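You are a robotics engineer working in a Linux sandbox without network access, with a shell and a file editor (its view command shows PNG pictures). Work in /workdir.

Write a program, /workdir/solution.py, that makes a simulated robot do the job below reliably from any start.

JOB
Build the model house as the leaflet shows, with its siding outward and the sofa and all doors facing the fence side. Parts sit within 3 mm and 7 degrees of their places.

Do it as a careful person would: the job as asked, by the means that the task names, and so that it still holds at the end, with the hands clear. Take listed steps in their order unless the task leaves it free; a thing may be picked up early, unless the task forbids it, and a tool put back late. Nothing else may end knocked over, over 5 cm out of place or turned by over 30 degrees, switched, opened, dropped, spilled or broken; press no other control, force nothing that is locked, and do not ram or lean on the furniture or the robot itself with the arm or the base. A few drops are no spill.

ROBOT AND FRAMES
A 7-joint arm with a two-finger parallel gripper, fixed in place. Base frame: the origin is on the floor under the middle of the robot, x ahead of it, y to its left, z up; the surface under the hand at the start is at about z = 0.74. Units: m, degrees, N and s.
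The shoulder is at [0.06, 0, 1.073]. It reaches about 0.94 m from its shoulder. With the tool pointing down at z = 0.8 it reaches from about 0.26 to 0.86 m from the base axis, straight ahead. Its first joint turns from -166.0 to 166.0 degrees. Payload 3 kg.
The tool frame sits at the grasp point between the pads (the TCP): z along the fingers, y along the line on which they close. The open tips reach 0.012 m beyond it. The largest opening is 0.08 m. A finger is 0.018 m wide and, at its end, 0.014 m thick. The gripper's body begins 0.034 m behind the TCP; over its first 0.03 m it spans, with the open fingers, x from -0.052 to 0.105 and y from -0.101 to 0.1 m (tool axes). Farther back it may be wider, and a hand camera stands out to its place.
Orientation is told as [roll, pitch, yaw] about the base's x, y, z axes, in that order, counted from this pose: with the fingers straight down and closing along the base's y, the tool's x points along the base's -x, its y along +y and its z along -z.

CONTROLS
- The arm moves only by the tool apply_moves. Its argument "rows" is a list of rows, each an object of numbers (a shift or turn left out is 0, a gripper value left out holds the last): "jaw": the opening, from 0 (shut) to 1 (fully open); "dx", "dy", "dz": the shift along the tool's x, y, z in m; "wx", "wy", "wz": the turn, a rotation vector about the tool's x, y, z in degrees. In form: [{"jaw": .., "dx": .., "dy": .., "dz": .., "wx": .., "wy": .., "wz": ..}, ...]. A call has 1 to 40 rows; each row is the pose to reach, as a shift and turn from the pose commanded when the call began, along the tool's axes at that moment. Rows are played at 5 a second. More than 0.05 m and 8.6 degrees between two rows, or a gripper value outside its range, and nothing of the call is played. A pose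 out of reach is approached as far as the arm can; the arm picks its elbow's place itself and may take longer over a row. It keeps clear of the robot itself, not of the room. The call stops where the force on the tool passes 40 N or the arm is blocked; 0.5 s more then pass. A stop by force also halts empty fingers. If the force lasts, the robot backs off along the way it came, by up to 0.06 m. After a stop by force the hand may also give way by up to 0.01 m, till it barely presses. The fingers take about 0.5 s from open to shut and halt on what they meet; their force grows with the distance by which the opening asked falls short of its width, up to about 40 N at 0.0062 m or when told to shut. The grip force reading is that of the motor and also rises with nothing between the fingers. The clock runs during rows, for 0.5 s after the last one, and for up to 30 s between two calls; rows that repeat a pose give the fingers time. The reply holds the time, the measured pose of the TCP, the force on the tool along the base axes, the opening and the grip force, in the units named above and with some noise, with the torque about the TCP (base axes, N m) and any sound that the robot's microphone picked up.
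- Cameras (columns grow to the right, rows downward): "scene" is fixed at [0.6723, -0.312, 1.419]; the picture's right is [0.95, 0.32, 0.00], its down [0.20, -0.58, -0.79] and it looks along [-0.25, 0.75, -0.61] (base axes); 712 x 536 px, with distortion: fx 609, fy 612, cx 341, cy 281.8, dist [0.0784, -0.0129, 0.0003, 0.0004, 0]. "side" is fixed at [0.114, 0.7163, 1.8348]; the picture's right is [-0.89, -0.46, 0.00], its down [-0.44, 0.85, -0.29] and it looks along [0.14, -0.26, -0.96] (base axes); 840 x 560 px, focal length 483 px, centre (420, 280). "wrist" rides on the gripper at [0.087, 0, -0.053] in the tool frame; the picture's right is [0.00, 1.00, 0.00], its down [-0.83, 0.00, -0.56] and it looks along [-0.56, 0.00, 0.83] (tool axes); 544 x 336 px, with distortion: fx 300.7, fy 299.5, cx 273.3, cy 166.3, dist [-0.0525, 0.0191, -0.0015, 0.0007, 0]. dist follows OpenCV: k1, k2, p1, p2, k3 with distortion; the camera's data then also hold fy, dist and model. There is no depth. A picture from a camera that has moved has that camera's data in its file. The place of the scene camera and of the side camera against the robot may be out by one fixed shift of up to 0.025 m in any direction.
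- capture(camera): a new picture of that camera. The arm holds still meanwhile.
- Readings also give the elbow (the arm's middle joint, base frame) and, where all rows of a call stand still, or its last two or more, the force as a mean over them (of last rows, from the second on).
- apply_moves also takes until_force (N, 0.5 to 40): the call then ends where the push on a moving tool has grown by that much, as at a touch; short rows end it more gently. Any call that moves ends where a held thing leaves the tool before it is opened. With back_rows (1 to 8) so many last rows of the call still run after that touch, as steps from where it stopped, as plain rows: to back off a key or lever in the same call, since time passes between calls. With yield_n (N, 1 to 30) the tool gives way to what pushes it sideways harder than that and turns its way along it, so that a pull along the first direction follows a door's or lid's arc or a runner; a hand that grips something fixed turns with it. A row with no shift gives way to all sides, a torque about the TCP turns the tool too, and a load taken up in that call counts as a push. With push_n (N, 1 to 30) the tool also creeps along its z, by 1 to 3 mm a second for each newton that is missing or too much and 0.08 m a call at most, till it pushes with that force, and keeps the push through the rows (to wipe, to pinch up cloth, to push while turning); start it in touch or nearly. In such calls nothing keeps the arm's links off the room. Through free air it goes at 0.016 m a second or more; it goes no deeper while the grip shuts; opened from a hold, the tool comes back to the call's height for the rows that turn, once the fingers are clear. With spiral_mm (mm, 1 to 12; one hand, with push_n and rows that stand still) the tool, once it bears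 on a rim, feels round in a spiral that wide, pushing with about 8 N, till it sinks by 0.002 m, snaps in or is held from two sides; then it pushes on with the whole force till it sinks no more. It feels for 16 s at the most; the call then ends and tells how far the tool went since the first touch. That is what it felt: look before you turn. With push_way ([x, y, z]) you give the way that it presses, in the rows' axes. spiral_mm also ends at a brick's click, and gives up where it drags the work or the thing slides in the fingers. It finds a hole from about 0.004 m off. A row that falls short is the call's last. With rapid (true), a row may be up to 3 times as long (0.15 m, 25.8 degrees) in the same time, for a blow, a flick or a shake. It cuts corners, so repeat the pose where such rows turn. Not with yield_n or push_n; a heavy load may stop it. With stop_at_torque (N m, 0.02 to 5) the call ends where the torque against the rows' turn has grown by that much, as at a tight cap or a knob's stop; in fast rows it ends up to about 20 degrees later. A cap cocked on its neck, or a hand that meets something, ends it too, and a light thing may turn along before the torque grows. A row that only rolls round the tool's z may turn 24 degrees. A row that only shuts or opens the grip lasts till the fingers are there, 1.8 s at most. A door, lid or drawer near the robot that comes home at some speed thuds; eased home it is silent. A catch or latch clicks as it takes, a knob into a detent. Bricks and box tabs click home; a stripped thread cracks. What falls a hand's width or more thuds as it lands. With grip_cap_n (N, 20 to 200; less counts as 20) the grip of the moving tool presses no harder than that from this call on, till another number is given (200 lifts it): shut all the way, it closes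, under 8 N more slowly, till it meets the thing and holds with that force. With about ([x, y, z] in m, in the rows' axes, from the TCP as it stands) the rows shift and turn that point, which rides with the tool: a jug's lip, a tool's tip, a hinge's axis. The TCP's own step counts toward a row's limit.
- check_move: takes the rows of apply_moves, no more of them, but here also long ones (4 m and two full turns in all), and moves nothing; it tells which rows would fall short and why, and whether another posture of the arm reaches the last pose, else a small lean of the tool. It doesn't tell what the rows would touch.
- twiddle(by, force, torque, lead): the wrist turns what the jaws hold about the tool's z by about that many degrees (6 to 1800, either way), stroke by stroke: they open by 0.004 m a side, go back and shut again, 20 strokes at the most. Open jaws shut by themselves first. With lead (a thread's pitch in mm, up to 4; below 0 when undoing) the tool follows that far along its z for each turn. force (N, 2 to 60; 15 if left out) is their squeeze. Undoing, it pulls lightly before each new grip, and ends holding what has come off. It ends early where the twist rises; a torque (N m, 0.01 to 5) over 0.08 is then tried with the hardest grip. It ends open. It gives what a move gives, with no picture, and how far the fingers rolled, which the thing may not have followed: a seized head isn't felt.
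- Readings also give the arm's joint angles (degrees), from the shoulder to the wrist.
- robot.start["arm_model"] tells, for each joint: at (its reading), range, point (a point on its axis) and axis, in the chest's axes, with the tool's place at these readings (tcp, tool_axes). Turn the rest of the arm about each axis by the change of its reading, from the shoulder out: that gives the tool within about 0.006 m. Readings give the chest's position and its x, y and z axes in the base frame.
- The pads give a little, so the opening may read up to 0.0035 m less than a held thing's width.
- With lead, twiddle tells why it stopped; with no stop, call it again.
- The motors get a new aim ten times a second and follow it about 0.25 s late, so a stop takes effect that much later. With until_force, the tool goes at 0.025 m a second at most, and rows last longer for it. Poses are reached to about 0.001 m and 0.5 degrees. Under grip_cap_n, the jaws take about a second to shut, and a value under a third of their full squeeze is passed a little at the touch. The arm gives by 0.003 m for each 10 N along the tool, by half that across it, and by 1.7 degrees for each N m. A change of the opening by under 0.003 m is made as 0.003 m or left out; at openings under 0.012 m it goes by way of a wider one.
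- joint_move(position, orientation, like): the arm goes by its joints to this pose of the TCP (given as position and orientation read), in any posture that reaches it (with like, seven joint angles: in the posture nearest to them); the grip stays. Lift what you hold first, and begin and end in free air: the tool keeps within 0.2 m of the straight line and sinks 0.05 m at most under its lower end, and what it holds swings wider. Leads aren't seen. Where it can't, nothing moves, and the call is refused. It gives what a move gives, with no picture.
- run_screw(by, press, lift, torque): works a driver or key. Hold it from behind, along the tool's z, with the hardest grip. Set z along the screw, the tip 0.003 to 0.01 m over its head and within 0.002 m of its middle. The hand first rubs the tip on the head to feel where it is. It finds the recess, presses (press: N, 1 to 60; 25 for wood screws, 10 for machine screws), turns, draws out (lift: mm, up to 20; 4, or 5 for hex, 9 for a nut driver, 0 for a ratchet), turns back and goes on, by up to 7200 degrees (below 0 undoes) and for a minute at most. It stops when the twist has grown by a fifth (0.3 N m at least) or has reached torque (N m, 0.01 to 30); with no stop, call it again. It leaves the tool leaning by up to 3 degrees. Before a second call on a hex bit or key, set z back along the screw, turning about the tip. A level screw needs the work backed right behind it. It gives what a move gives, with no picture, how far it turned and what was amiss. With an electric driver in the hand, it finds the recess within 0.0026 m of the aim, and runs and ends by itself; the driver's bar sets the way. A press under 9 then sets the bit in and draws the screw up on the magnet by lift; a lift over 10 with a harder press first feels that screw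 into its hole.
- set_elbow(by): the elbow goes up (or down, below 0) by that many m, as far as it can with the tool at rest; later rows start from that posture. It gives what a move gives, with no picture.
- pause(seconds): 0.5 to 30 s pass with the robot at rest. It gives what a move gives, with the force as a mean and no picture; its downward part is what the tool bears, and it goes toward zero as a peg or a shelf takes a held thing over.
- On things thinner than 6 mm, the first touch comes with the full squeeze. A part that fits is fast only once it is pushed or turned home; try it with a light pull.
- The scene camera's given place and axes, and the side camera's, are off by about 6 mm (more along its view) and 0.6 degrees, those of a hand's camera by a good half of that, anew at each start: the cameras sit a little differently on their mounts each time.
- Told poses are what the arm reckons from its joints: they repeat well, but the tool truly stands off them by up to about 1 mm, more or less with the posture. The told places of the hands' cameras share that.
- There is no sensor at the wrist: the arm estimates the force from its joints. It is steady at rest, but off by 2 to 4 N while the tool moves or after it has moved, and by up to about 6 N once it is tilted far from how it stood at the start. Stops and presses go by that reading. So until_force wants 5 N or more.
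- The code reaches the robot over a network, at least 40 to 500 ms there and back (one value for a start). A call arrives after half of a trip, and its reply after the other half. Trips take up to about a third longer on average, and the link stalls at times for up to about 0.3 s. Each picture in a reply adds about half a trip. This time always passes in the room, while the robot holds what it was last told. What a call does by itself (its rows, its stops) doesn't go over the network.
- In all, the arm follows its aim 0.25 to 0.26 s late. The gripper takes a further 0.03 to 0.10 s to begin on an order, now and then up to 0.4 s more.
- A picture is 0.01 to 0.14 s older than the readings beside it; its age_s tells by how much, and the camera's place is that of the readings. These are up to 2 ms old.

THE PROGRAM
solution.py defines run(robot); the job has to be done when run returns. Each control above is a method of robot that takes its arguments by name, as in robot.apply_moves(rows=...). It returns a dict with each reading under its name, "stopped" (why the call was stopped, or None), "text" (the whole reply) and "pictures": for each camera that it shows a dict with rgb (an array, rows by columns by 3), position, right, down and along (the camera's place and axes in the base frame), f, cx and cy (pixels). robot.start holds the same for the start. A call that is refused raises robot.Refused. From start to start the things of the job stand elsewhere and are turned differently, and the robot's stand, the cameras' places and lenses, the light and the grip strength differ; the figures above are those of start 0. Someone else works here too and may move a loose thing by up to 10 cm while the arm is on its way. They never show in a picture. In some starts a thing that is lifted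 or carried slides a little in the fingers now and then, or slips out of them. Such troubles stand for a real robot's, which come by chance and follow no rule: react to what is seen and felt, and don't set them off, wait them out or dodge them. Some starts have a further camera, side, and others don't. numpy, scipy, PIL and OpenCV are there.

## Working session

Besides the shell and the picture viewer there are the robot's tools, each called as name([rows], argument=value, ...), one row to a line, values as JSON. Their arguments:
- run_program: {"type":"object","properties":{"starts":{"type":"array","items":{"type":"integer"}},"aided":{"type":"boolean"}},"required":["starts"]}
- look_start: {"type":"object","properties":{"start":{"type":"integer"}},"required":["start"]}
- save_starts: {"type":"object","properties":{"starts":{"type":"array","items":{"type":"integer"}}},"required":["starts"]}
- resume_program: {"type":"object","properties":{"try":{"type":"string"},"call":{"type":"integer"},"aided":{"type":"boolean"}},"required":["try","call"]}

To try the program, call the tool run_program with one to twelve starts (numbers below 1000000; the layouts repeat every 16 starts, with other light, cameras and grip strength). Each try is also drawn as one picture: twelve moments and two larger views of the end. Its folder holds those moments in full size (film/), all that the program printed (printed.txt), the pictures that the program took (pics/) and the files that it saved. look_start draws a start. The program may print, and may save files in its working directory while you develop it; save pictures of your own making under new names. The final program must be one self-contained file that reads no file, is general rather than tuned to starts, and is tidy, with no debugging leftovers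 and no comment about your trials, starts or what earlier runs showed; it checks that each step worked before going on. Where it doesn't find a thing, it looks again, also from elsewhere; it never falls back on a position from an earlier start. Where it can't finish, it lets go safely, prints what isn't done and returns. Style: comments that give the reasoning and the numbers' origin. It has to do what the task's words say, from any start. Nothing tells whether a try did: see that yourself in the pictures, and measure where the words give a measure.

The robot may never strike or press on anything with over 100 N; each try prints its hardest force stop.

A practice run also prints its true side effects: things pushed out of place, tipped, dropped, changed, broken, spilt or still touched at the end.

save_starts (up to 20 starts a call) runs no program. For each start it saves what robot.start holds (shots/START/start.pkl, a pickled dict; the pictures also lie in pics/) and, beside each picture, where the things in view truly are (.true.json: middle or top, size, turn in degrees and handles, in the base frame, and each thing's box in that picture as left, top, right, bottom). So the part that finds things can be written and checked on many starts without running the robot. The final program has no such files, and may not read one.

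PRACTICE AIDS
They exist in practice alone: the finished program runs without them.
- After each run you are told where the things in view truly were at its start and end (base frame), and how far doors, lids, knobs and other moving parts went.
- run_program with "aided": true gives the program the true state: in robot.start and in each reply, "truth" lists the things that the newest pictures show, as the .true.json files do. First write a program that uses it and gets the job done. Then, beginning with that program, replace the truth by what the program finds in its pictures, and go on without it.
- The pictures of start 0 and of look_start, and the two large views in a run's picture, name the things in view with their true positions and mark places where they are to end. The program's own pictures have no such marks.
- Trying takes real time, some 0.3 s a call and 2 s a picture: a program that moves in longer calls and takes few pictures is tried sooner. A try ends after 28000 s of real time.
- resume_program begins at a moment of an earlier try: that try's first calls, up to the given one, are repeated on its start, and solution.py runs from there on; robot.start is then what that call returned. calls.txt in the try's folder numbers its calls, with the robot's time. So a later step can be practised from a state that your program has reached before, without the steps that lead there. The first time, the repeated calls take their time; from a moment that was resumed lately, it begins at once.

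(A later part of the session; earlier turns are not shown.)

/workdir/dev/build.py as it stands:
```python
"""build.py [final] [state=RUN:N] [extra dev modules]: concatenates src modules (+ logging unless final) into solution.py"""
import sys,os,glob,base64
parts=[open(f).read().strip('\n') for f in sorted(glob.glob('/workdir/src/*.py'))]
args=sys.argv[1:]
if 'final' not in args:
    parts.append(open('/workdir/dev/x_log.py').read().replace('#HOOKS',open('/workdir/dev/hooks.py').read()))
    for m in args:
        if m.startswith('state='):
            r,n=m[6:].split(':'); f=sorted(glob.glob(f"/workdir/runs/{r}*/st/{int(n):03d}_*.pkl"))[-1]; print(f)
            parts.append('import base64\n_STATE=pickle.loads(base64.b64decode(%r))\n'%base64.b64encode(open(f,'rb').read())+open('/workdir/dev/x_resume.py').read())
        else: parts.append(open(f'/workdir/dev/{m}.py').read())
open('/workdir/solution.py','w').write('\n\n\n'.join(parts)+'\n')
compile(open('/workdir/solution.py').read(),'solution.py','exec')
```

```bash
cd /workdir && python dev/build.py final && cat src/a_geom.py src/c_view.py
```

```text
import contextlib
import functools
import itertools

import cv2
import numpy as np
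from scipy import ndimage
from scipy.sparse.csgraph import dijkstra
from scipy.spatial import ConvexHull, cKDTree
from scipy.spatial.transform import Rotation

MM = 1e-3
X, Y, Z = np.eye(3)


# ---------------------------------------------------------------- poses
# A pose is a 4 x 4 matrix; lengths are in m and angles in degrees.

def pose(p=(0, 0, 0), rot=np.eye(3)):
    out = np.eye(4)
    out[:3, :3], out[:3, 3] = rot, p
    return out


def shift(x=0.0, y=0.0, z=0.0):
    return pose((x, y, z))


def turn(axis, degrees):
    return pose(rot=cv2.Rodrigues(unit(axis) * np.radians(degrees))[0])


def flat(x, y, z, yaw):
    return shift(x, y, z) @ turn(Z, yaw)


def inv(a):
    return pose(-a[:3, :3].T @ a[:3, 3], a[:3, :3].T)


def apply(a, points):
    return np.asarray(points, float) @ a[:3, :3].T + a[:3, 3]


def unit(v):
    v = np.asarray(v, float)
    return v / np.maximum(np.linalg.norm(v, axis=-1, keepdims=True), 1e-12)


def yaw_of(a):
    return np.degrees(np.arctan2(a[1, 0], a[0, 0]))


def wrap(degrees, period=360.0):
    return (degrees + period / 2) % period - period / 2


def step_of(a):
    """A pose as six numbers: its shift and its rotation vector (radians)."""
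    return np.r_[a[:3, 3], Rotation.from_matrix(a[:3, :3]).as_rotvec()]


def from_step(six):
    return pose(six[:3], cv2.Rodrigues(np.array(six[3:], float))[0])


def apart(a, b):
    """Distance and angle between two poses."""
    six = step_of(inv(a) @ b)
    return np.linalg.norm(six[:3]), np.degrees(np.linalg.norm(six[3:]))


def raised(a, height):
    return shift(z=height) @ a


# The six ways in which a box can lie, and all 24 in which it can stand square to the axes.
SIDES_UP = [np.eye(4), turn(X, 90), turn(X, -90), turn(Y, 90), turn(Y, -90), turn(X, 180)]
SQUARE_TURNS = np.array([(turn(Z, a) @ side)[:3, :3] for side in SIDES_UP for a in range(0, 360, 90)])


# ---------------------------------------------------------------- shapes

def box(x, y, z):
    """The corners of a box; a single number is a width about zero."""
    spans = [(-s / 2, s / 2) if np.isscalar(s) else s for s in (x, y, z)]
    return np.array(list(itertools.product(*spans)), float)


def rect(cx, cy, wide, deep, z):
    return np.array([(cx + i * wide / 2, cy + j * deep / 2, z)
                     for i, j in ((-1, -1), (1, -1), (1, 1), (-1, 1))])


def circle(cx, cy, diameter, z, n=32):
    a = np.arange(n) * 2 * np.pi / n
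    return np.c_[cx + diameter / 2 * np.cos(a), cy + diameter / 2 * np.sin(a), np.full(n, z)]


def drum(diameter, z0, z1, n=32):
    return np.r_[circle(0, 0, diameter, z0, n), circle(0, 0, diameter, z1, n)]


def facets(corners):
    """The hull of some points and the distinct planes (n, d) that bound it."""
    hull = ConvexHull(corners)
    _, first, which = np.unique(np.round(hull.equations, 5) + 0.0, axis=0,
                                return_index=True, return_inverse=True)
    return hull, hull.equations[first], which.ravel()


def outside(planes, points):
    """How far points are outside a convex solid; a lower bound that is exact over its faces."""
    return (planes[:, :3] @ points.T + planes[:, 3:]).max(0)


class Shape:
    """What a thing looks like and what room it takes, given in mm.

    It is made of convex solids, which hide things and collide, of edges, which
    are looked for in pictures, and of spots whose paint is known.
    """
    EDGE_STEP = 1.0
    halo = 0.5 * MM   # how much larger it counts where it may hide another thing
    paints = ()       # none for a thing whose paint isn't known all over

    def __init__(self):
        self.solids, self.corners, self._lines, self._spots = [], [], [], []

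    def line(self, a, b, n1, n2=None, bevel=0.0, rim_only=False):
        """An edge between faces with these normals; rim_only: seen as an outline alone."""
        self._lines.append((np.array(a, float), np.array(b, float), unit(n1),
                            unit(n1 if n2 is None else n2), bevel, rim_only))

    def loop(self, points, normal):
        for a, b in zip(points, np.roll(points, -1, axis=0)):
            self.line(a, b, normal)

    def spots(self, points, normal, paint):
        self._spots += [(p, normal, paint) for p in np.reshape(points, (-1, 3))]

    def solid(self, corners, paint=None, bevel=0.0, edges=True, step=5.0):
        """edges: True, False, or a test of an edge's two ends."""
        corners = np.asarray(corners, float)
        hull, planes, which = facets(corners)
        self.solids.append(planes * [1, 1, 1, MM])
        self.corners.append(corners[hull.vertices] * MM)
        for i, beside in enumerate(hull.neighbors if edges else ()):
            for k, j in enumerate(beside):
                if which[i] < which[j]:
                    a, b = corners[np.delete(hull.simplices[i], k)]
                    n1, n2 = planes[which[i], :3], planes[which[j], :3]
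                    if edges is True or edges(a, b):
                        self.line(a, b, n1, n2, bevel, rim_only=n1 @ n2 > 0.9)
        for i, plane in enumerate(planes if paint else ()):
            face = corners[np.unique(hull.simplices[which == i])]
            area = sum(np.linalg.norm(np.cross(*(t[1:] - t[0]))) / 2
                       for t in corners[hull.simplices[which == i]])
            count = int(np.clip(round(area / step ** 2), 1, 40))
            mix = np.random.default_rng(i).dirichlet(np.full(len(face), 0.6), count)
            self.spots(0.75 * mix @ face + 0.25 * face.mean(0), plane[:3], paint)
        return self

    def finish(self):
        """Turns the edges into samples, each on the axis of its edge's rounding."""
        rows = []
        for index, (a, b, n1, n2, bevel, rim_only) in enumerate(self._lines):
            length = np.linalg.norm(b - a)
            n = max(1, int(round(length / self.EDGE_STEP)))
            inward = -bevel * (n1 + n2) / (1 + n1 @ n2)
            for s in (np.arange(n) + 0.5) / n:
                rows.append(np.r_[(a + s * (b - a) + inward) * MM, (b - a) / length, n1, n2,
                                  bevel * MM, rim_only, index])
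        rows = np.reshape(rows, (-1, 15))
        self.points, self.along, self.n1, self.n2 = np.split(rows[:, :12], 4, axis=1)
        self.bevel, self.rim_only, self.line_of = rows[:, 12], rows[:, 13] > 0, rows[:, 14].astype(int)
        self.sharp = self.points + (self.n1 + self.n2) * (
            self.bevel / (1 + (self.n1 * self.n2).sum(1)))[:, None]
        # Golden-ratio ranks: any leading share of them is spread evenly along an edge.
        self.rank = np.arange(len(rows)) * 0.6180339887 % 1
        self.spot_points = np.reshape([s[0] for s in self._spots], (-1, 3)) * MM
        self.spot_normals = np.reshape([s[1] for s in self._spots], (-1, 3)).astype(float)
        self.spot_paints = np.array([s[2] for s in self._spots])
        self.paint_map = self.spot_points, self.spot_paints
        every = np.concatenate(self.corners)
        self.hull = every[ConvexHull(every).vertices]
        self.low, self.high = every.min(0), every.max(0)
        self.middle = (self.low + self.high) / 2
        self.radius = np.linalg.norm(every - self.middle, axis=1).max()
        return self

    def first_hit(self, eye, points, grow=0.0):
        """What share of each sight line from the eye to a point is free of the solids (own frame)."""
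        share, rays = np.ones(len(points)), points - eye
        reach = np.clip(rays @ (self.middle - eye) / (rays * rays).sum(1), 0, 1)
        near = np.flatnonzero(np.linalg.norm(eye + reach[:, None] * rays - self.middle, axis=1)
                              < self.radius + abs(grow))
        for planes in self.solids if len(near) else ():
            start = planes[:, :3] @ eye + planes[:, 3] - grow
            rate = planes[:, :3] @ rays[near].T
            at = -start[:, None] / np.where(np.abs(rate) < 1e-12, 1e-12, rate)
            enter = np.maximum(np.where(rate < 0, at, 0).max(0), 0)
            leave = np.where(rate >= 0, at, 1).min(0)
            share[near] = np.minimum(share[near], np.where(enter < leave, enter, 1))
        return share

    def clearance(self, points):
        """How far points (own frame) are outside all the solids."""
        return np.min([outside(planes, points) for planes in self.solids], axis=0)
# ---------------------------------------------------------------- pictures

# The hand camera's told place in the tool frame (columns: right, down, along).
# Its true place differs at each start and is measured, see Sight.mount.
TOLD_MOUNT = pose((0.0868, 0, -0.0531)) @ turn(Y, -34.19) @ turn(Z, 90)
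MOUNT_LEEWAY = (3, 3, 3, 0.4, 0.4, 0.4)   # mm and degrees, as the robot's data sheet says
FULL_OPENING = 0.08
FINGER_ROW = 245   # the fingers never reach above this row of the picture


# Each paint against the bare table: log(red / green), log(blue / green) and log(brightness),
# then the spread of the three over lit and shaded faces.
PAINTS = {
    "green": (-0.33, -0.49, -0.45, 0.09, 0.10, 0.45), "wood": (0.19, -0.33, -0.45, 0.05, 0.07, 0.55),
    "yellow": (0.07, -0.50, -0.30, 0.045, 0.11, 0.70), "blue": (-0.33, 0.46, -0.90, 0.17, 0.14, 0.55),
    "brick": (0.20, -0.16, -0.80, 0.06, 0.06, 0.40), "dark": (0.00, 0.04, -0.98, 0.07, 0.07, 0.28),
    "slate": (-0.03, 0.06, -0.60, 0.04, 0.04, 0.28), "hole": (0.20, -0.10, -1.80, 0.20, 0.20, 0.45),
    "orange": (0.59, -0.70, -0.60, 0.13, 0.20, 0.45), "red": (0.63, -0.06, -1.05, 0.16, 0.09, 0.55),
    "door": (1.15, -0.02, -0.80, 0.28, 0.14, 0.60), "glass": (-0.24, 0.21, -0.55, 0.10, 0.09, 0.60),
    "water": (-0.80, 0.30, -0.35, 0.28, 0.10, 0.45), "steel": (-0.02, 0.035, -0.42, 0.028, 0.028, 0.28),
    "white": (0.00, 0.02, -0.10, 0.04, 0.04, 0.45), "grey": (-0.01, 0.015, -0.25, 0.05, 0.06, 0.45),
    "paper": (0.00, 0.02, 0.40, 0.05, 0.05, 0.30), "table": (0.00, 0.00, -0.10, 0.04, 0.04, 0.45),
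    "shade": (0.13, -0.70, -1.20, 0.05, 0.14, 0.50),
}


class Body:
    """A shape at a pose: in the base frame, or in the tool frame while it is held."""

    def __init__(self, name, shape, at, held=False):
        self.name, self.shape, self.at, self.held = name, shape, at, held

    def moved(self, at, held=None):
        return Body(self.name, self.shape, at, self.held if held is None else held)


FINGER, OTHER_FINGER = make_finger(1), make_finger(-1)


def fingers(opening):
    return [Body("fingers", FINGER, shift(y=opening / 2), held=True),
            Body("fingers", OTHER_FINGER, shift(y=-opening / 2), held=True)]


class View:
    """One picture, with the pose of the tool and the jaws' opening when it was taken."""

    def __init__(self, picture, opening=FULL_OPENING, told_ahead=0.0):
        self.rgb = picture["rgb"].astype(np.float32)
        self.smooth = cv2.GaussianBlur(self.rgb, (0, 0), 0.6)
        self.focal = np.array([picture["f"], picture.get("fy", picture["f"])])
        self.centre = np.array([picture["cx"], picture["cy"]])
        self.dist = np.array(picture.get("dist", np.zeros(5)), float)
        axes = np.c_[picture["right"], picture["down"], picture["along"]]
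        self.told = pose(picture["position"], Rotation.from_matrix(axes).as_matrix())
        self.tool = self.told @ shift(z=-told_ahead) @ inv(TOLD_MOUNT)
        self.opening = opening
        self.size = np.array(self.rgb.shape[1::-1])
        red, green, blue = cv2.split(np.log(self.smooth + 6))
        self.tint = np.dstack([red - green, blue - green, (red + green + blue) / 3])
        self._ridges = {}

    def ridges(self, slack):
        """For eight directions, how surely an edge across it lies within slack pixels."""
        if slack not in self._ridges:
            level = cv2.blur(self.smooth.mean(2), (7, 7))[..., None] + 40
            gx, gy = (cv2.Sobel(self.smooth, -1, i, 1 - i) / 8 * 100 / level for i in (1, 0))
            steps = np.array([np.linalg.norm(gx * np.cos(a) + gy * np.sin(a), axis=2)
                              for a in np.arange(8) * np.pi / 8])
            steps = np.maximum(steps - 1.5 * np.roll(steps, 4, axis=0) - 1, 0)
            disc = cv2.getStructuringElement(cv2.MORPH_ELLIPSE, (2 * slack - 1,) * 2)
            self._ridges[slack] = np.array([
                cv2.GaussianBlur(cv2.dilate(s / (s + 2), disc), (0, 0), 0.6 * slack) for s in steps], np.float16)
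        return self._ridges[slack]

    def pixels(self, points):
        """Projects points given in the camera's frame; also tells which fall in the picture."""
        depth = np.maximum(points[:, 2], 1e-3)
        x, y = np.clip(points[:, 0] / depth, -2, 2), np.clip(points[:, 1] / depth, -2, 2)
        k1, k2, p1, p2, k3 = self.dist
        r2 = x * x + y * y
        gain = 1 + r2 * (k1 + r2 * (k2 + r2 * k3))
        uv = np.c_[x * gain + 2 * p1 * x * y + p2 * (r2 + 2 * x * x),
                   y * gain + 2 * p2 * x * y + p1 * (r2 + 2 * y * y)] * self.focal + self.centre
        return uv, (points[:, 2] > 0.02) & (r2 < 1.6) & ((uv > 2) & (uv < self.size - 3)).all(1)


def way_of(normal):
    """Which of a View's eight ridge pictures holds the edges with these normals."""
    return np.round(np.arctan2(normal[..., 1], normal[..., 0]) * 8 / np.pi).astype(int) % 8


def sample(image, uv):
    """Bilinear values of an image at pixel positions of any array shape."""
    spots = np.ascontiguousarray(uv, np.float32).reshape(-1, 2)
    count = len(spots)
    spots = np.r_[spots, np.zeros((-count % 512 + 512, 2), np.float32)].reshape(-1, 512, 2)
    values = cv2.remap(image, spots, None, cv2.INTER_LINEAR, borderMode=cv2.BORDER_REPLICATE)
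    return values.reshape(-1, *image.shape[2:])[:count].reshape(uv.shape[:-1] + image.shape[2:])


def find_edges(view, uv, normal, reach):
    """Looks along each normal for a step in colour; gives its offset (px) and strength."""
    offsets = np.arange(-reach - 2.0, reach + 2.01, 0.5)
    tangent = normal[:, ::-1] * [-1, 1]
    grid = uv[:, None] + offsets[:, None] * normal[:, None]
    profile = sum(sample(view.smooth, grid + side * tangent[:, None]) for side in (-1, 0, 1)) / 3
    slope = np.linalg.norm(profile[:, 2:] - profile[:, :-2], axis=2)
    slope = slope / (profile[:, 1:-1].mean((1, 2))[:, None] + 40) * 100
    offsets = offsets[1:-1]
    peak = np.zeros_like(slope, bool)
    peak[:, 1:-1] = (slope[:, 1:-1] >= slope[:, :-2]) & (slope[:, 1:-1] > slope[:, 2:])
    # Of several steps the nearer one wins unless the other is much stronger.
    merit = peak * np.sqrt(slope) * np.exp(-0.5 * (offsets / (0.7 * reach)) ** 2)
    best = np.clip(merit.argmax(1), 1, len(offsets) - 2)
    rows = np.arange(len(uv))
    left, mid, right = (slope[rows, best + k] for k in (-1, 0, 1))
    fine = 0.25 * (left - right) / np.minimum(left - 2 * mid + right, -1e-6)
    return offsets[best] + np.clip(fine, -0.25, 0.25), mid * peak[rows, best]


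class Sight:
    """Lays shapes over pictures and fits their poses to the edges seen."""
    WEAKEST = 2.5   # a step of this strength just stands out from the grain

    def __init__(self):
        self.mount = TOLD_MOUNT.copy()
        self.table_tint = np.zeros(3)

    def in_camera(self, view, body):
        return inv(self.mount) @ (body.at if body.held else inv(view.tool) @ body.at)

    def unhidden(self, view, points, body, others):
        """Which of these points of a body (camera frame) no finger or other body covers."""
        free = np.ones(len(points), bool)
        for other in [body, *others, *fingers(view.opening)]:
            if other is body or other.name != body.name:
                back = inv(self.in_camera(view, other))
                # Other things count a little larger, to keep their outlines out of the search.
                grow = -0.25 * MM if other is body else other.shape.halo
                free &= other.shape.first_hit(back[:3, 3], apply(back, points), grow) == 1
        return free

    def outline(self, view, body, others, spacing=3.0):
        """Visible edge samples: indices, camera points, pixels and normals in the picture."""
        shape, at = body.shape, self.in_camera(view, body)
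        rays = unit(shape.points - inv(at)[:3, 3])
        f1, f2 = -(rays * shape.n1).sum(1), -(rays * shape.n2).sum(1)
        rim = (f1 > 0) != (f2 > 0)
        depth = np.maximum(shape.points @ at[2, :3] + at[2, 3], 0.02)
        across = np.cross(rays, shape.along)
        length = np.linalg.norm(across, axis=1) * shape.EDGE_STEP * MM * view.focal[0] / depth
        # An inner edge of a face seen at a grazing angle melts into that face's other edge.
        keep = (rim | ((np.minimum(f1, f2) > 0.1) & ~shape.rim_only)) & (shape.rank < length / spacing)
        index = np.flatnonzero(keep)
        out = unit(shape.n1[index] + shape.n2[index])
        across = unit(across[index])
        across *= np.where((across * out).sum(1) < 0, -1, 1)[:, None]
        own = shape.points[index] + shape.bevel[index, None] * np.where(rim[index, None], across, out)
        points = apply(at, own)
        uv, good = view.pixels(points)
        good[good] = self.unhidden(view, apply(at, shape.sharp[index[good]]), body, others)
        index, points, uv = index[good], points[good], uv[good]
        ahead = view.pixels(points + shape.along[index] @ at[:3, :3].T * 0.1 * MM)[0]
        return index, points, uv, unit(ahead - uv)[:, ::-1] * [-1, 1]

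    def measure(self, view, body, others, reach, spacing=3.0):
        """Edge offsets (px), their weights, and their slopes by a small move in the camera frame."""
        index, points, uv, normal = self.outline(view, body, others, spacing)
        offset, strength = find_edges(view, uv, normal, reach)
        weight = np.clip((strength - self.WEAKEST) / (3 * self.WEAKEST), 0, 1)
        by_shift = np.c_[normal, -(normal * points[:, :2]).sum(1) / points[:, 2]]
        by_shift *= view.focal[0] / points[:, 2:]
        return index, offset, weight, np.c_[by_shift, np.cross(points, by_shift)]

    def fit(self, views, body, others, leeway, reaches=(5, 3, 2), calibrate=False, known=()):
        """Moves a body onto its edges in the views; with calibrate, the camera's mount too.

        leeway: how far it may be from where it stands, in mm along and degrees about the axes
        of its parent frame. Returns the moved body and the spread of its pose, in the same units.
        """
        scale = np.tile([MM] * 3 + [np.radians(1)] * 3, 2)
        leeway = np.r_[leeway, MOUNT_LEEWAY if calibrate else np.full(6, 1e-4)]
        moved = np.zeros(12)
        for reach in reaches:
            for _ in range(6):
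                pivot = pose(apply(body.at, body.shape.middle))
                lhs, rhs = np.diag(leeway ** -2.0), -moved / leeway ** 2
                for view, thing in itertools.product(views, [body, *known]):
                    index, offset, weight, slope = self.measure(view, thing, others, reach)
                    weight = weight / (1 + (offset / (0.35 * reach)) ** 2) ** 2 / 0.4 ** 2
                    # The samples of one edge share its error, which is larger on a rounded edge.
                    shared = (0.1 * MM + 0.25 * thing.shape.bevel[index]) * np.linalg.norm(slope[:, :3], axis=1)
                    line = thing.shape.line_of[index]
                    weight = weight / (1 + (shared ** 2 + 0.1 ** 2) * np.bincount(line, weight)[line])
                    # What rides with the camera is free of the errors in the arm's own reckoning.
                    weight = weight * (1 if thing is body else 4)
                    by_body = slope @ carry_over(self.in_camera(view, body.moved(pivot)))
                    rows = np.c_[by_body * (thing is body), -slope] * scale
                    lhs += rows.T @ (rows * weight[:, None])
                    rhs += rows.T @ (weight * offset)
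                step = np.linalg.solve(lhs, rhs)
                moved += step
                body = body.moved(pivot @ from_step((step * scale)[:6]) @ inv(pivot) @ body.at)
                if calibrate:
                    self.mount = self.mount @ from_step((step * scale)[6:])
                if np.abs(step).max() < 0.025 * reach:
                    break
        return body, np.sqrt(np.diag(np.linalg.inv(lhs)))[:6]

    def take_white(self, views):
        """The table is the commonest plain grey; its tint stands for the light and the camera."""
        tints = np.concatenate([v.tint[:FINGER_ROW:4, ::4].reshape(-1, 3) for v in views])
        for width in (0.25, 0.08):
            plain = (np.abs(tints - self.table_tint)[:, :2] < width).all(1) & (tints[:, 2] > np.log(45))
            self.table_tint = np.median(tints[plain], axis=0)

    def likeness(self, tints, paints):
        """From 0 to 1: how well tints (last axis) match a paint, or a row of paints."""
        known = np.array([PAINTS[p] for p in np.atleast_1d(paints)], np.float32).reshape(-1, 6)
        off = (tints - self.table_tint.astype(np.float32) - known[:, :3]) / known[:, 3:]
        return np.exp(-0.25 * (off * off).sum(-1))

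    def spots_in_view(self, view, body, others):
        """Camera points and paints of the spots that the camera has a fair look at."""
        shape, at = body.shape, self.in_camera(view, body)
        points = apply(at, shape.spot_points)
        good = view.pixels(points)[1] & ((unit(points) * (shape.spot_normals @ at[:3, :3].T)).sum(1) < -0.25)
        good[good] = self.unhidden(view, points[good], body, others)
        return points[good], shape.spot_paints[good]

    def paint_match(self, views, body, others):
        """The likeness of each spot in view, and the spots' paints."""
        seen = [(view, *self.spots_in_view(view, body, others)) for view in views]
        return (np.concatenate([self.likeness(sample(v.tint, v.pixels(points)[0]), paints)
                                for v, points, paints in seen]),
                np.concatenate([paints for _, _, paints in seen]))

    def quality(self, views, body, others):
        """The shares of its edges and of its paint that are where they should be,
        and how many more of its edge samples are found than chance would find."""
        found = [self.measure(view, body, others, 2) for view in views]
        edges = np.concatenate([weight * np.exp(-offset ** 2 / 2) for _, offset, weight, _ in found])
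        paint, _ = self.paint_match(views, body, others)
        return edges.sum() / (len(edges) + 10), (paint.sum() + 1) / (len(paint) + 2), (edges - 0.3).sum()

    def shows(self, views, body, others):
        """Whether enough of a body would be in the pictures to judge it by."""
        return sum(len(self.outline(view, body, others)[0]) for view in views) > 40

    def search(self, views, body, others, starts, span, step, axes, keep):
        """Slides the body about each starting pose, along two axes; gives the best poses."""
        line = np.arange(-int(span / step), int(span / step) + 1) * step
        grid = (line[:, None, None] * axes[0] + line[:, None] * axes[1]).reshape(-1, 3)
        found = []
        for start in starts:
            trial, sums = body.moved(start), np.zeros((4, len(grid)))
            for view in views:
                distance = np.linalg.norm(apply(self.in_camera(view, trial), body.shape.middle))
                slack = int(np.clip(0.5 * step * view.focal[0] / distance + 0.7, 1, 8))
                moves = grid @ self.in_camera(view, body.moved(np.eye(4)))[:3, :3].T
                _, edge_points, _, normal = self.outline(view, trial, others, spacing=1.5 + 2.5 * slack)
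                spot_points, paints = self.spots_in_view(view, trial, others)
                points = np.r_[edge_points, spot_points]
                uv, inside = view.pixels((moves[:, None] + points).reshape(-1, 3))
                u, v = np.round(uv * inside[:, None]).astype(int).T.reshape(2, len(grid), len(points))
                inside, n = inside.reshape(u.shape), len(edge_points)
                edges = view.ridges(slack)[way_of(normal), v[:, :n], u[:, :n]] * inside[:, :n].astype(float)
                paint = self.likeness(view.tint[v[:, n:], u[:, n:]], paints) * inside[:, n:]
                sums += [edges.sum(1), inside[:, :n].sum(1), paint.sum(1), inside[:, n:].sum(1)]
            score = sums[0] / (sums[1] + 6) + (sums[2] + 0.5) / (sums[3] + 2)
            found.append((score.max(), pose(grid[score.argmax()]) @ start))
        best = []
        for _, at in sorted(found, key=lambda f: -f[0]):
            if len(best) < keep and all(apart(at, b)[0] > 2.5 * step or apart(at, b)[1] > 25 for b in best):
                best.append(at)
        return best


def carry_over(a):
    """Takes a small move (shift, turn) given in a pose's own frame to its parent frame."""
    out = np.zeros((6, 6))
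    out[:3, :3] = out[3:, 3:] = a[:3, :3]
    out[:3, 3:] = np.cross(a[:3, 3], a[:3, :3].T).T
    return out
```

```bash
cd /workdir && cat src/d_find.py src/e_arm.py
```

```text
# ---------------------------------------------------------------- finding things

RESTING = (5, 5, 0.4, 0.15, 0.15, 6)   # leeway of a thing that stands on something level
CELL = 4 * MM


def grid_step(shape):
    return float(np.clip(shape.radius / 14, 1.5 * MM, 10 * MM))


def turned_about_middle(shape, at, axis, angles):
    pivot = pose(apply(at, shape.middle))
    return [pivot @ turn(axis, angle) @ inv(pivot) @ at for angle in angles]


def turn_step(shape):
    """An angle that moves the shape's rim by a little more than a step of the search."""
    return np.degrees(1.6 * grid_step(shape) / shape.radius)


class Finder(Sight):
    """Finds shapes in pictures: first by their paint, then by their edges."""

    def patches(self, view, paints):
        if paints == ("steel",):
            # Grey on the grey table: a patch that is darker and bluer than a plain table round it.
            tint = view.tint - self.table_tint.astype(np.float32)
            own, around = cv2.GaussianBlur(tint, (0, 0), 2), cv2.medianBlur(
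                np.clip(tint * 100 + 128, 0, 255).astype(np.uint8), 41) / np.float32(100) - 1.28
            odd = np.clip((own - around) @ [-10, 10, -1.5], 0, 1)
            return (odd * (np.abs(own) < (0.1, 0.1, 0.9)).all(2)
                    * (np.abs(around) < (0.04, 0.04, 0.55)).all(2)).astype(np.float32)
        return np.max([self.likeness(view.tint, paint) for paint in paints], axis=0)

    def covered(self, view, bodies):
        """The pixels that these bodies or the fingers take up."""
        mask = np.zeros(view.rgb.shape[:2], np.uint8)
        mask[FINGER_ROW:] = 1
        for body in bodies:
            for corners in body.shape.corners:
                points = apply(self.in_camera(view, body), corners)
                if points[:, 2].min() > 0.03:
                    cv2.fillConvexPoly(mask, cv2.convexHull(view.pixels(points)[0].astype(np.int32)), 1)
        return cv2.dilate(mask, np.ones((5, 5), np.uint8)).astype(np.float32)

    def from_above(self, views, images, centre, span, height, others=()):
        """Cells of a level plane, and the mean of what the images show there beside the others."""
        line = np.arange(-span, span, CELL)
        cells = np.stack(np.meshgrid(centre[0] + line, centre[1] + line, [height]), -1).reshape(-1, 3)
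        total, looks = np.zeros((2, len(cells)))
        for view, image in zip(views, images):
            uv, inside = view.pixels(apply(inv(view.tool @ self.mount), cells))
            inside[inside] = sample(self.covered(view, others), uv[inside]) < 0.5
            total[inside] += sample(image, uv[inside])
            looks += inside
        return cells, (total / (looks + 0.6)).reshape(len(line), -1)

    def seeds(self, views, shape, height, centre, span, others):
        """Places where all views that look there see a patch of its paint, the best first."""
        patches = [self.patches(view, shape.paints) for view in views]
        cells, level = self.from_above(views, patches, centre, span, height, others)
        width = np.sort(shape.high - shape.low)[1] / CELL
        level = ndimage.gaussian_filter(level, width / 4)
        # A small thing is a patch on its own, not a piece of a large one.
        level = level - 0.7 * ndimage.gaussian_filter(level, width)
        peaks = np.flatnonzero((level == ndimage.maximum_filter(level, max(width, 5))) & (level > 0.02))
        return cells[peaks[np.argsort(-level.ravel()[peaks])]]

    def best_views(self, views, point, count):
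        """The nearest views that have a point well inside their picture."""
        ranked = []
        for view in views:
            own = apply(inv(view.tool @ self.mount), [point])
            (u, v), inside = (a[0] for a in view.pixels(own))
            edge = min(u, view.size[0] - u, v, FINGER_ROW + 40 - v)
            if inside and edge > 0:
                ranked.append((np.linalg.norm(own) + 0.3 * max(0, 1 - edge / 60), view))
        return [view for _, view in sorted(ranked, key=lambda r: r[0])[:count]]

    def judge(self, views, body, others):
        return Finding(body, *self.quality(views, body, others))

    def locate(self, views, body, others, starts, span, leeway=RESTING, axes=(X, Y), keep=3):
        """Searches about these poses and fits the best; gives Findings, the best first."""
        shape, step, out = body.shape, grid_step(body.shape), []
        for at in self.search(views, body, others, starts, span, step, axes, keep):
            if step > 2.5 * MM:
                near = turned_about_middle(shape, at, np.cross(*axes), np.linspace(-1, 1, 9) * turn_step(shape))
                at = self.search(views, body, others, near, 1.6 * step, step / 4, axes, keep=1)[0]
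            out.append(self.judge(views, self.fit(views, body.moved(at), others, leeway, (4, 2))[0], others))
        return sorted(out, key=lambda f: -f.merit)

    def either_way(self, views, body, others):
        """A standing body fitted as it is and turned round, the better Finding first."""
        both = []
        for at in (body.at, body.at @ turn(Z, 180)):
            both += self.locate(views, body, others, [at], 2 * grid_step(body.shape) + 0.1 * body.shape.radius)[:1]
        return sorted(both, key=lambda f: -f.merit)

    def standing_near(self, views, body, others, floor, point, span):
        """The best Finding of a body that stands upright near a point, turned any way."""
        shape = body.shape
        start = shift(point[0], point[1], floor - shape.low[2]) @ pose(-shape.middle * [1, 1, 0])
        starts = turned_about_middle(shape, start, Z, np.arange(0, shape.period + 1e-3, turn_step(shape)))
        return self.locate(views, body, others, starts, span)[0]


class Finding:
    def __init__(self, body, edges, paint, support=0):
        self.body, self.edges, self.paint, self.support = body, edges, paint, support
        # The right paint alone proves little: the table is as pale as a fence.
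        self.merit = edges + min(paint, 1.7 * edges)
# ---------------------------------------------------------------- the arm

DOWN = pose(rot=np.diag([-1.0, 1.0, -1.0]))   # the tool at orientation [0, 0, 0]
# From the arm model: the shoulder, the two long links with their elbow offset,
# and the way from the TCP back and aside to the wrist's middle joint.
SHOULDER = np.array([0.06, 0.0, 1.073])
UPPER_ARM, FOREARM, ELBOW_ASIDE, WRIST_BACK, WRIST_ASIDE = 0.316, 0.384, 0.0825, 0.207, 0.088
# The elbow is straight at 27 degrees; 40 keeps 5 mm of reach in hand.
JOINT_RANGES = np.array([(-164, 164), (-99, 99), (-164, 164), (40, 174),
                         (-164, 164), (-33, 179), (-209, 119)], float)


def dot(a, b):
    return (a * b).sum(-1, keepdims=True)


def signed_angle(a, b, axis):
    return np.degrees(np.arctan2(dot(np.cross(a, b), axis), dot(a, b)))


def reach_for(tools):
    """For one pose or many: the joint angles with the elbow straight up, the wrist and its hinge."""
    along = tools[..., :3, 2]
    flange = tools[..., :3, 3] - WRIST_BACK * along - SHOULDER
    upper, fore = np.hypot(UPPER_ARM, ELBOW_ASIDE), np.hypot(FOREARM, ELBOW_ASIDE)
    lead1, lead2 = np.arctan2(ELBOW_ASIDE, UPPER_ARM), np.arctan2(ELBOW_ASIDE, FOREARM)
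    forearm = unit(flange * [1, 1, 0])
    # The wrist's offset lies in the plane of forearm and tool, which depends on it in turn.
    for _ in range(5):
        aside = unit(forearm - dot(forearm, along) * along)
        aside *= np.sign(dot(aside * [1, 1, 0], flange))
        wrist = flange - WRIST_ASIDE * aside
        span, out = np.sqrt(dot(wrist, wrist)), unit(wrist * [1, 1, 0])
        bend = np.arccos(np.clip((span ** 2 - upper ** 2 - fore ** 2) / (2 * upper * fore), -1, 1)) + lead1 + lead2
        lift = np.arccos(np.clip((span ** 2 + upper ** 2 - fore ** 2) / (2 * span * upper), -1, 1))
        lean = np.arccos(wrist[..., 2:] / span) - lift - lead1
        forearm = np.sin(lean + bend) * out + np.cos(lean + bend) * Z
    hinge = np.cross(aside, along)
    angles = [signed_angle(X, out, Z), np.degrees(lean), 0 * lean, np.degrees(bend),
              signed_angle(np.cross(Z, out), hinge, forearm), signed_angle(forearm, along, hinge),
              wrap(signed_angle(-aside, tools[..., :3, 0], along) + 45) - 45]
    return np.concatenate(angles, -1), wrist + SHOULDER, hinge


def joint_room(angles):
    """How many degrees the tightest joint has left."""
    return np.minimum(angles - JOINT_RANGES[:, 0], JOINT_RANGES[:, 1] - angles).min(-1)


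def bearing(point):
    return np.degrees(np.arctan2(point[1] - SHOULDER[1], point[0] - SHOULDER[0]))


def stance(tool):
    """The tool's twist and lean (two angles) against the arm's own direction.

    The twist is counted so that it never runs through the last joint's stop.
    """
    rot = turn(Z, -bearing(tool[:3, 3])) @ tool @ DOWN
    roll = reach_for(tool)[0][6]
    twist = wrap(np.degrees(np.arctan2(rot[1, 0] - rot[0, 1], rot[0, 0] + rot[1, 1])) + roll) - roll
    return np.r_[twist, np.degrees(step_of(rot @ turn(Z, -twist))[3:5])]


def with_stance(point, angles):
    lean = from_step(np.radians([0, 0, 0, angles[1], angles[2], 0]))
    return pose(point) @ turn(Z, bearing(point)) @ lean @ turn(Z, angles[0]) @ DOWN


def swing(a, b):
    """Poses on the way from a to b: straight, but bent round the robot where it is near."""
    near = min(0.30, *(np.linalg.norm((t[:3, 3] - SHOULDER)[:2]) for t in (a, b)))
    first, last = stance(a), stance(b)
    count = int(max(apart(a, b)[0] / 0.025, np.abs(last - first).max() / 10)) + 1
    out = [a]
    for share in np.arange(1, count + 1) / count:
        point = (1 - share) * a[:3, 3] + share * b[:3, 3] - SHOULDER
        point[:2] *= max(1, near / np.linalg.norm(point[:2]))
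        out.append(with_stance(point + SHOULDER, first + share * (last - first)))
    return out


def between(a, b, share):
    return a @ from_step(share * step_of(inv(a) @ b))


class Trouble(Exception):
    """A step went wrong; the next try starts from what is seen then."""


class Arm:
    """Moves the tool through poses, and keeps the last readings.

    Rows count from the commanded pose, which is never told. It is reckoned as the aim,
    with a Kalman filter that learns from the readings in free air.
    """
    ROW_SHIFT, ROW_TURN = 0.045, 8.0   # just under the limits for a row
    # The joints stick, so the tool stops about this far from its aim (m and radians).
    SCATTER = np.diag([0.4 * MM] * 3 + [np.radians(0.2)] * 3) ** 2

    def __init__(self, robot):
        self.robot, self.skew, self.gripping = robot, np.eye(4), False
        self.note(robot.start)
        self.aim, self.doubt = self.at, self.SCATTER
        # The camera's told place agrees with the readings in height, unless it is off along its view.
        first = View(robot.start["pictures"]["wrist"])
        self.told_ahead = (first.tool - self.at)[2, 3] / first.told[2, 2]

    def note(self, reply):
        rot = Rotation.from_euler("xyz", reply["orientation"], degrees=True).as_matrix()
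        self.at = self.skew @ pose(reply["position"], rot) @ DOWN
        self.width, self.joints = reply["grip_width"], np.array(reply["joint angles"])
        self.force, self.stopped = np.array(reply["ft_force"]), reply["stopped"]

    def play(self, poses, opening=None, **options):
        """One call; tells whether the tool got to the last pose."""
        start = self.aim
        steps = [step_of(inv(start) @ p) for p in poses]
        rows = [dict(zip(("dx", "dy", "dz", "wx", "wy", "wz"), map(float, np.r_[s[:3], np.degrees(s[3:])])))
                for s in steps]
        for row in rows if opening is not None else ():
            row["jaw"] = float(np.clip(opening / FULL_OPENING, 0, 1))
        try:
            self.note(self.robot.apply_moves(rows=rows, **options))
        except self.robot.Refused as refusal:
            raise Trouble(f"a move was refused ({refusal})") from refusal
        there = not self.stopped and apart(self.at, poses[-1])[0] < 6 * MM
        if self.stopped and "row's line" in self.stopped:
            line = [between(a, b, share) for a, b in zip([start, *poses], poses) for share in np.linspace(0, 1, 21)]
            self.aim = min(line, key=lambda p: np.linalg.norm((p - self.at)[:3, 3]))
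        else:
            self.aim = poses[-1] if there else self.at
        carry = carry_over(pose((start - self.aim)[:3, 3]))
        self.doubt = carry @ self.doubt @ carry.T + self.SCATTER * ([0.05] * 3 + [0.002] * 3 if there else 0.5)
        if self.gripping and (self.width < 2 * MM or "left the tool" in (self.stopped or "")):
            self.gripping = False
            raise Trouble("it slipped out of the fingers")
        return there

    def learn(self):
        """Corrects the aim by a reading in free air."""
        gain = self.doubt @ np.linalg.inv(self.doubt + self.SCATTER)
        error = gain @ np.r_[(self.at - self.aim)[:3, 3], step_of(self.at @ inv(self.aim))[3:]]
        self.aim = pose(self.aim[:3, 3] + error[:3], (from_step(error) @ self.aim)[:3, :3])
        self.doubt = self.doubt - gain @ self.doubt

    def go(self, path, opening=None, row=ROW_SHIFT, **options):
        """Follows a list of poses, starting and ending gently; tells whether it got there."""
        path = [self.aim, *path]
        sizes = [apart(a, b) for a, b in zip(path, path[1:])]
        marks = np.cumsum([0] + [max(d / row, angle / self.ROW_TURN, 1e-6) for d, angle in sizes])
        ease = np.ones(int(marks[-1]) + 3 if marks[-1] > 1 else 1)
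        if len(ease) > 4:
            ease[[1, -2]] = 0.7
        if len(ease) > 2:
            ease[[0, -1]] = 0.35
        poses = []
        for mark in np.cumsum(ease) / ease.sum() * marks[-1]:
            k = min(np.searchsorted(marks, mark), len(sizes)) - 1
            poses.append(between(path[k], path[k + 1], (mark - marks[k]) / (marks[k + 1] - marks[k])))
        while poses:
            # Rotation vectors count from the call's first pose, so a call turns by less than half a turn.
            count = next((i for i, p in enumerate(poses[:40]) if apart(self.aim, p)[1] > 170), 40)
            if not self.play(poses[:count], opening, **options):
                return False
            poses = poses[count:]
        if not options:
            self.learn()
        return True

    def grip(self, opening, **options):
        self.gripping = False
        self.play([self.aim], opening, **options)

    def feel_down(self, push, width):
        """Presses straight down and feels round in a spiral for the way in."""
        self.play([self.aim] * 3, push_n=push, spiral_mm=width / MM, push_way=(-self.aim[2, :3]).tolist())
        self.aim = self.at

    def raise_elbow(self):
        """Over many moves the elbow creeps aside, where it could meet the leaflet or a joint's stop."""
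        if abs(self.joints[2]) > 45:
            self.note(self.robot.set_elbow(by=0.2))
            self.doubt = self.doubt + self.SCATTER
            self.learn()

    def jump(self, tool):
        """Goes by the joints, into the posture with the elbow up; tells whether it could."""
        angles = Rotation.from_matrix((tool @ DOWN)[:3, :3]).as_euler("xyz", degrees=True)
        try:
            self.note(self.robot.joint_move(position=tool[:3, 3].tolist(), orientation=angles.tolist(),
                                            like=reach_for(tool)[0].tolist()))
        except self.robot.Refused:
            return False
        self.aim, self.doubt = self.at, self.SCATTER
        return not self.stopped

    def look(self):
        """A picture. Its told place and the readings differ by a nearly steady shift of about 1 mm;
        the readings are brought into the pictures' frame."""
        view = View(self.robot.capture(camera="wrist")["pictures"]["wrist"], self.width, self.told_ahead)
        change = pose(0.4 * (view.tool - self.at)[:3, 3])
        self.skew, self.at, self.aim = change @ self.skew, change @ self.at, change @ self.aim
        return view


def aimed(target, heading, dip, distance):
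    """The tool pose whose camera looks at a point, along a heading and this far below level."""
    own_dip = np.degrees(np.arcsin(TOLD_MOUNT[2, 2]))
    tool = turn(Z, heading) @ turn(Y, dip - own_dip) @ DOWN
    return pose(target - apply(tool @ TOLD_MOUNT, distance * Z)) @ tool
```

```bash
cd /workdir && cat src/h_survey.py
```

```text
# ---------------------------------------------------------------- the survey

LIKELY, SURE = 1.0, 1.35   # of a Finding's merit: edges and paint each count up to 1
LEAD = 0.06                # what one way round must have over the other to be believed


def lawn_in(picture):
    """Roughly where a fixed camera sees the most grass green within reach, or None."""
    view = View(picture)
    red, green, blue = cv2.split(view.smooth)
    rows, columns = np.nonzero((green > 1.18 * red) & (green > 1.35 * blue) & (green > 25))
    rays = np.c_[(np.c_[columns, rows] - view.centre) / view.focal, np.ones(len(rows))] @ view.told[:3, :3].T
    points = view.told[:3, 3] + rays * (TABLE - view.told[2, 3]) / rays[:, 2:]
    points = points[np.linalg.norm(points - SHOULDER, axis=1) < 0.94]
    if len(points) < 200:
        return None
    points = points[np.linalg.norm(points - np.median(points, axis=0), axis=1) < 1.1 * BASE.radius]
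    return np.percentile(points, [3, 97], axis=0).mean(0) if len(points) else None


class Surveyor(Mover):
    """Finds the things on the table with the hand camera."""

    def survey(self):
        self.views = []
        self.find_base()
        self.find_leaflet()
        self.unknown = TALLEST["part"]
        self.scan(0)
        self.calibrate()
        self.find_table()
        self.find_rack()
        for name, shape in LOOSE.items():
            self.put(self.find(name, shape))
        self.unknown, self.views = TALLEST["loose part"], []

    def add_view(self, target, distance, dip, headings):
        view = self.look_at(np.array(target), distance, dip, headings)
        self.views += [view] if view else []
        return [view] if view else []

    def find_base(self):
        hints = [lawn_in(picture) for name, picture in self.arm.robot.start["pictures"].items() if name != "wrist"]
        ahead = bearing(self.arm.at[:3, 3])
        sweep = [apply(flat(*SHOULDER[:2], TABLE, ahead + a), 0.52 * X) for a in (0, 35, -35, 70, -70)]
        for point in [h for h in hints if h is not None] + sweep:
            for aside in (25, -25):
                self.add_view(point, 0.43, 64, [bearing(point) + aside, bearing(point)])
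            self.sight.take_white(self.views)
            found = self.candidates(self.views, "base", BASE, point, 0.35)
            if found and found[0].paint > 0.5:
                body, _ = self.sight.fit(self.views, found[0].body, [], (10, 10, 10, 1, 1, 3), (12, 8, 5, 3))
                return self.put(body)
        raise Trouble("the base wasn't found")

    def find_leaflet(self):
        """It stands behind the base and faces the robot; the hand has to keep off it."""
        base = self.things["base"]
        away = base.at @ turn(Z, 0 if base.at[:2, 1] @ base.at[:2, 3] > 0 else 180)
        body, behind = Body("leaflet", LEAFLET, away), apply(away, (0, 0.22, 0.04))
        for aside in (0, 20, -20):
            starts = [away @ flat(0, 0.2, BASE.low[2], a) for a in range(-33, 34, 3)]
            found = self.sight.locate(self.views[-4:], body, [base], starts, 0.15, (5, 5, 5, 1, 1, 3))[0]
            if found.merit > LIKELY:
                return self.put(found.body)
            self.add_view(behind, 0.5, 50, [bearing(behind) + aside])
        raise Trouble("the leaflet wasn't found")

    def scan(self, aside):
        """Two rows of pictures along the table, which the leaflet stands square to."""
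        square = flat(*self.things["base"].at[:2, 3], self.table, yaw_of(self.things["leaflet"].at))
        heading = yaw_of(square) + 90 + aside
        near = [(x, -0.185, 0.35, 80) for x in (-0.33, -0.11, 0.11, 0.33, 0.5)]
        far = [(x, y, 0.38, 62) for x, y in ((0.5, 0.11), (0.3, 0.13), (-0.35, 0))]
        for x, y, distance, dip in near + far:
            point = apply(square, (x, y, 0))
            self.add_view(point, distance, dip, [heading, bearing(point)])
        self.sight.take_white(self.views)

    def calibrate(self):
        """The base seen with the hand turned all round tells where the camera really sits."""
        middle = self.things["base"].at[:3, 3]
        for aside, dip in ((150, 72), (75, 56), (-80, 56)):
            self.add_view(middle, 0.3, dip, bearing(middle) + aside * np.array([1, 0.85, 0.7]))
        base, _ = self.sight.fit(self.views, self.things["base"], self.others("base"), (10, 10, 10, 0.3, 0.3, 3),
                                 (12, 8, 5, 3, 2), calibrate=True)
        # The base leaves the camera's height open by a few mm; the fingers in the pictures settle it.
        rough, known, fits = self.sight.mount, fingers(FULL_OPENING), []
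        for nearer in (0, 2.5 * MM, -2.5 * MM):
            self.sight.mount = shift(z=nearer) @ rough
            body, _ = self.sight.fit(self.views, base, self.others("base"), (3, 3, 3, 0.2, 0.2, 1), (10, 6, 4, 2),
                                     calibrate=True, known=known)
            edges = np.mean([self.sight.quality(self.views, b, self.others(b.name))[0] for b in [body, *known]])
            fits.append((edges, body, self.sight.mount))
        edges, base, self.sight.mount = max(fits, key=lambda fit: fit[0])
        if edges < 0.5:
            raise Trouble("the camera couldn't be calibrated")
        self.table = base.at[2, 3] + BASE.low[2]
        self.put(self.standing(base))
        self.put(self.sight.fit(self.views, self.standing(self.things["leaflet"]), self.others("leaflet"),
                                RESTING, (8, 5, 3))[0])

    def find_table(self):
        """Its edges bound the search for parts, and tell where the wall and the furniture are."""
        leaflet = self.things["leaflet"].at
        starts = [leaflet @ flat(0, -0.1, 0, a) for a in np.arange(-18, 18.1, 1.5)]
        for aside in (30, -30, None):
            best, *rivals = self.sight.locate(self.views, Body("table", TABLE_TOP, leaflet), self.others(), starts,
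                                              0.2, (10, 10, 0.5, 0.05, 0.05, 1))
            # Its rim is pale on pale, so it need only stand out from the other tries.
            if best.edges > 0.4 or best.edges > 2 * max([0.1] + [rival.edges for rival in rivals]):
                self.top = best.body.moved(flat(*best.body.at[:2, 3], self.table, yaw_of(best.body.at)))
                return self.put(Body("surroundings", SURROUNDINGS, self.top.at))
            if aside:
                self.scan(aside)
        raise Trouble("the table's edges weren't found")

    def standing(self, body):
        """The body set level on the table."""
        return body.moved(flat(*body.at[:2, 3], self.table - body.shape.low[2], yaw_of(body.at)))

    def candidates(self, views, name, shape, centre, span):
        """Findings of a shape standing on the table at the likeliest patches of paint, the best first."""
        others, room, found = self.others(name), self.room(name, -1), []
        height = self.table + min(0.6 * (shape.high - shape.low)[2], 0.025)
        feet = self.sight.seeds(views, shape, height, centre, span, others) * [1, 1, 0] + self.table * Z
        if self.top:
            feet = feet[TABLE_TOP.clearance(apply(inv(self.top.at), feet - 0.01 * Z)) < 10 * MM]
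        for foot in [f for f in feet if room.gap(f[None], 5 * MM) > 4 * MM][:6]:
            near = self.sight.best_views(views, foot, 3)
            if near and not (found and found[-1].merit > SURE):
                found.append(self.sight.standing_near(near, Body(name, shape, np.eye(4)), others, self.table,
                                                      foot, 0.01 + 0.5 * shape.radius))
        return sorted(found, key=lambda f: -f.merit)

    def confirm(self, views, finding):
        """Looks closer, and at its front or back, unless a Finding is plain; gives a body or None."""
        name, shape, close = finding.body.name, finding.body.shape, []
        for look in range(3):
            middle = apply(finding.body.at, shape.middle)
            seen, lead = close + self.sight.best_views(views, middle, 2 if close else 3), np.inf
            if close:
                finding = self.sight.standing_near(seen, finding.body, self.others(name), self.table, middle,
                                                   0.005 + 0.2 * shape.radius)
            if shape.period == 360 and shape is not FULL_RACK:
                finding, rival = self.sight.either_way(seen, finding.body, self.others(name))
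                lead = finding.merit - rival.merit
            if close and finding.merit < LIKELY:
                return None
            if (finding.merit > SURE or close) and lead > LEAD / (1 + len(close)):
                return self.standing(finding.body)
            if look < 2:
                faces = yaw_of(finding.body.at) + np.array([90, -90, 60, -60, 120, -120])
                headings = faces if shape.period == 360 else bearing(middle) + np.array([0, 45, -45, 90])
                headings = sorted(headings, key=lambda h: abs(wrap(h - bearing(middle) - 30)))
                self.put(finding.body)
                close += self.add_view(middle, 0.19 + shape.radius, 50, np.roll(headings, -3 * look))
                del self.things[name]
        return None

    def find(self, name, shape):
        """Looks for a thing in the pictures so far, then in new ones from other sides."""
        for aside in (30, -30, None):
            found = self.candidates(self.views, name, shape, self.things["base"].at[:2, 3], 0.75)
            for finding in [f for f in found if f.merit > 0.8 * LIKELY][:3]:
                body = self.confirm(self.views, finding)
                if body:
                    return body
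            if aside:
                self.scan(aside)
        raise Trouble(f"the {name} wasn't found")

    def find_rack(self):
        """Finds the rack and its end with the fences, then which wall stands where and which way round."""
        self.put(self.standing(self.find("rack", FULL_RACK)))
        rack, views = self.things["rack"].at, []
        middle = apply(rack, 0.03 * Z)
        for heading in sorted(yaw_of(rack) + np.array([90, -90]), key=lambda h: abs(wrap(h - bearing(middle)))):
            views += self.add_view(middle, 0.28, 58, heading + np.array([0, 15, -15, 30, -30]))
            rack = max((self.fences_on(views, rack @ turn(Z, way)) for way in (0, 180)),
                       key=lambda found: sum(f.merit for f in found))
            self.put(rack[0].body)
            contents = rack[1:] + self.walls_on(views, rack[0].body.at)
            rack = rack[0].body.at
            if len(contents) == 6 and min(f.merit for f in contents) > LIKELY:
                for finding in contents:
                    at = flat(*finding.body.at[:2, 3], rack[2, 3], yaw_of(finding.body.at))
                    self.put(finding.body.moved(at), "rack")
                # Each slot takes a part that is no longer than the one it held, either way round.
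                self.slots = [(Place("rack", (*slot, 0, yaw), TAB_DEEP), np.ptp(finding.body.shape.hull[:, 0]))
                              for slot, finding in zip(RACK_FENCE_SLOTS + RACK_WALL_SLOTS, contents) for yaw in (0, 180)]
                return
        raise Trouble("the parts in the rack couldn't be told apart")

    def fences_on(self, views, at):
        """Findings of a rack about this pose and of the two fences in it."""
        views = views + self.sight.best_views(self.views, at[:3, 3], 2)
        rack = self.sight.locate(views, Body("rack", FULL_RACK, at), self.others("rack"), [at], 10 * MM)[0]
        rack.body = self.standing(rack.body)
        slots = [rack.body.at @ shift(x * MM, y * MM) for x, y in RACK_FENCE_SLOTS]
        fences = [self.sight.locate(views, Body(f"fence {k + 1}", FENCE, slot), [rack.body], [slot], 4 * MM)[0]
                  for k, slot in enumerate(slots)]
        return [Finding(Body("rack", RACK, rack.body.at), rack.edges, rack.paint), *fences]

    def walls_on(self, views, at):
        """Findings of the four walls in the rack, or none if two orders fit about as well."""
        unnamed = [Body(f"wall {k + 1}", WALLS["end wall"], at @ shift(x * MM, y * MM))
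                   for k, (x, y) in enumerate(RACK_WALL_SLOTS)]
        found = [{shape: self.sight.either_way(views, Body(wall.name, shape, wall.at), self.others() + unnamed)[0]
                  for shape in WALLS.values()} for wall in unnamed]
        wanted = [step.shape for step in STEPS if step.shape in WALLS.values()]
        orders = [[slot[shape] for slot, shape in zip(found, order)] for order in set(itertools.permutations(wanted))]
        best, rival = sorted(orders, key=lambda order: -sum(w.merit for w in order))[:2]
        return best if sum(w.merit - r.merit for w, r in zip(best, rival)) > LEAD else []
```

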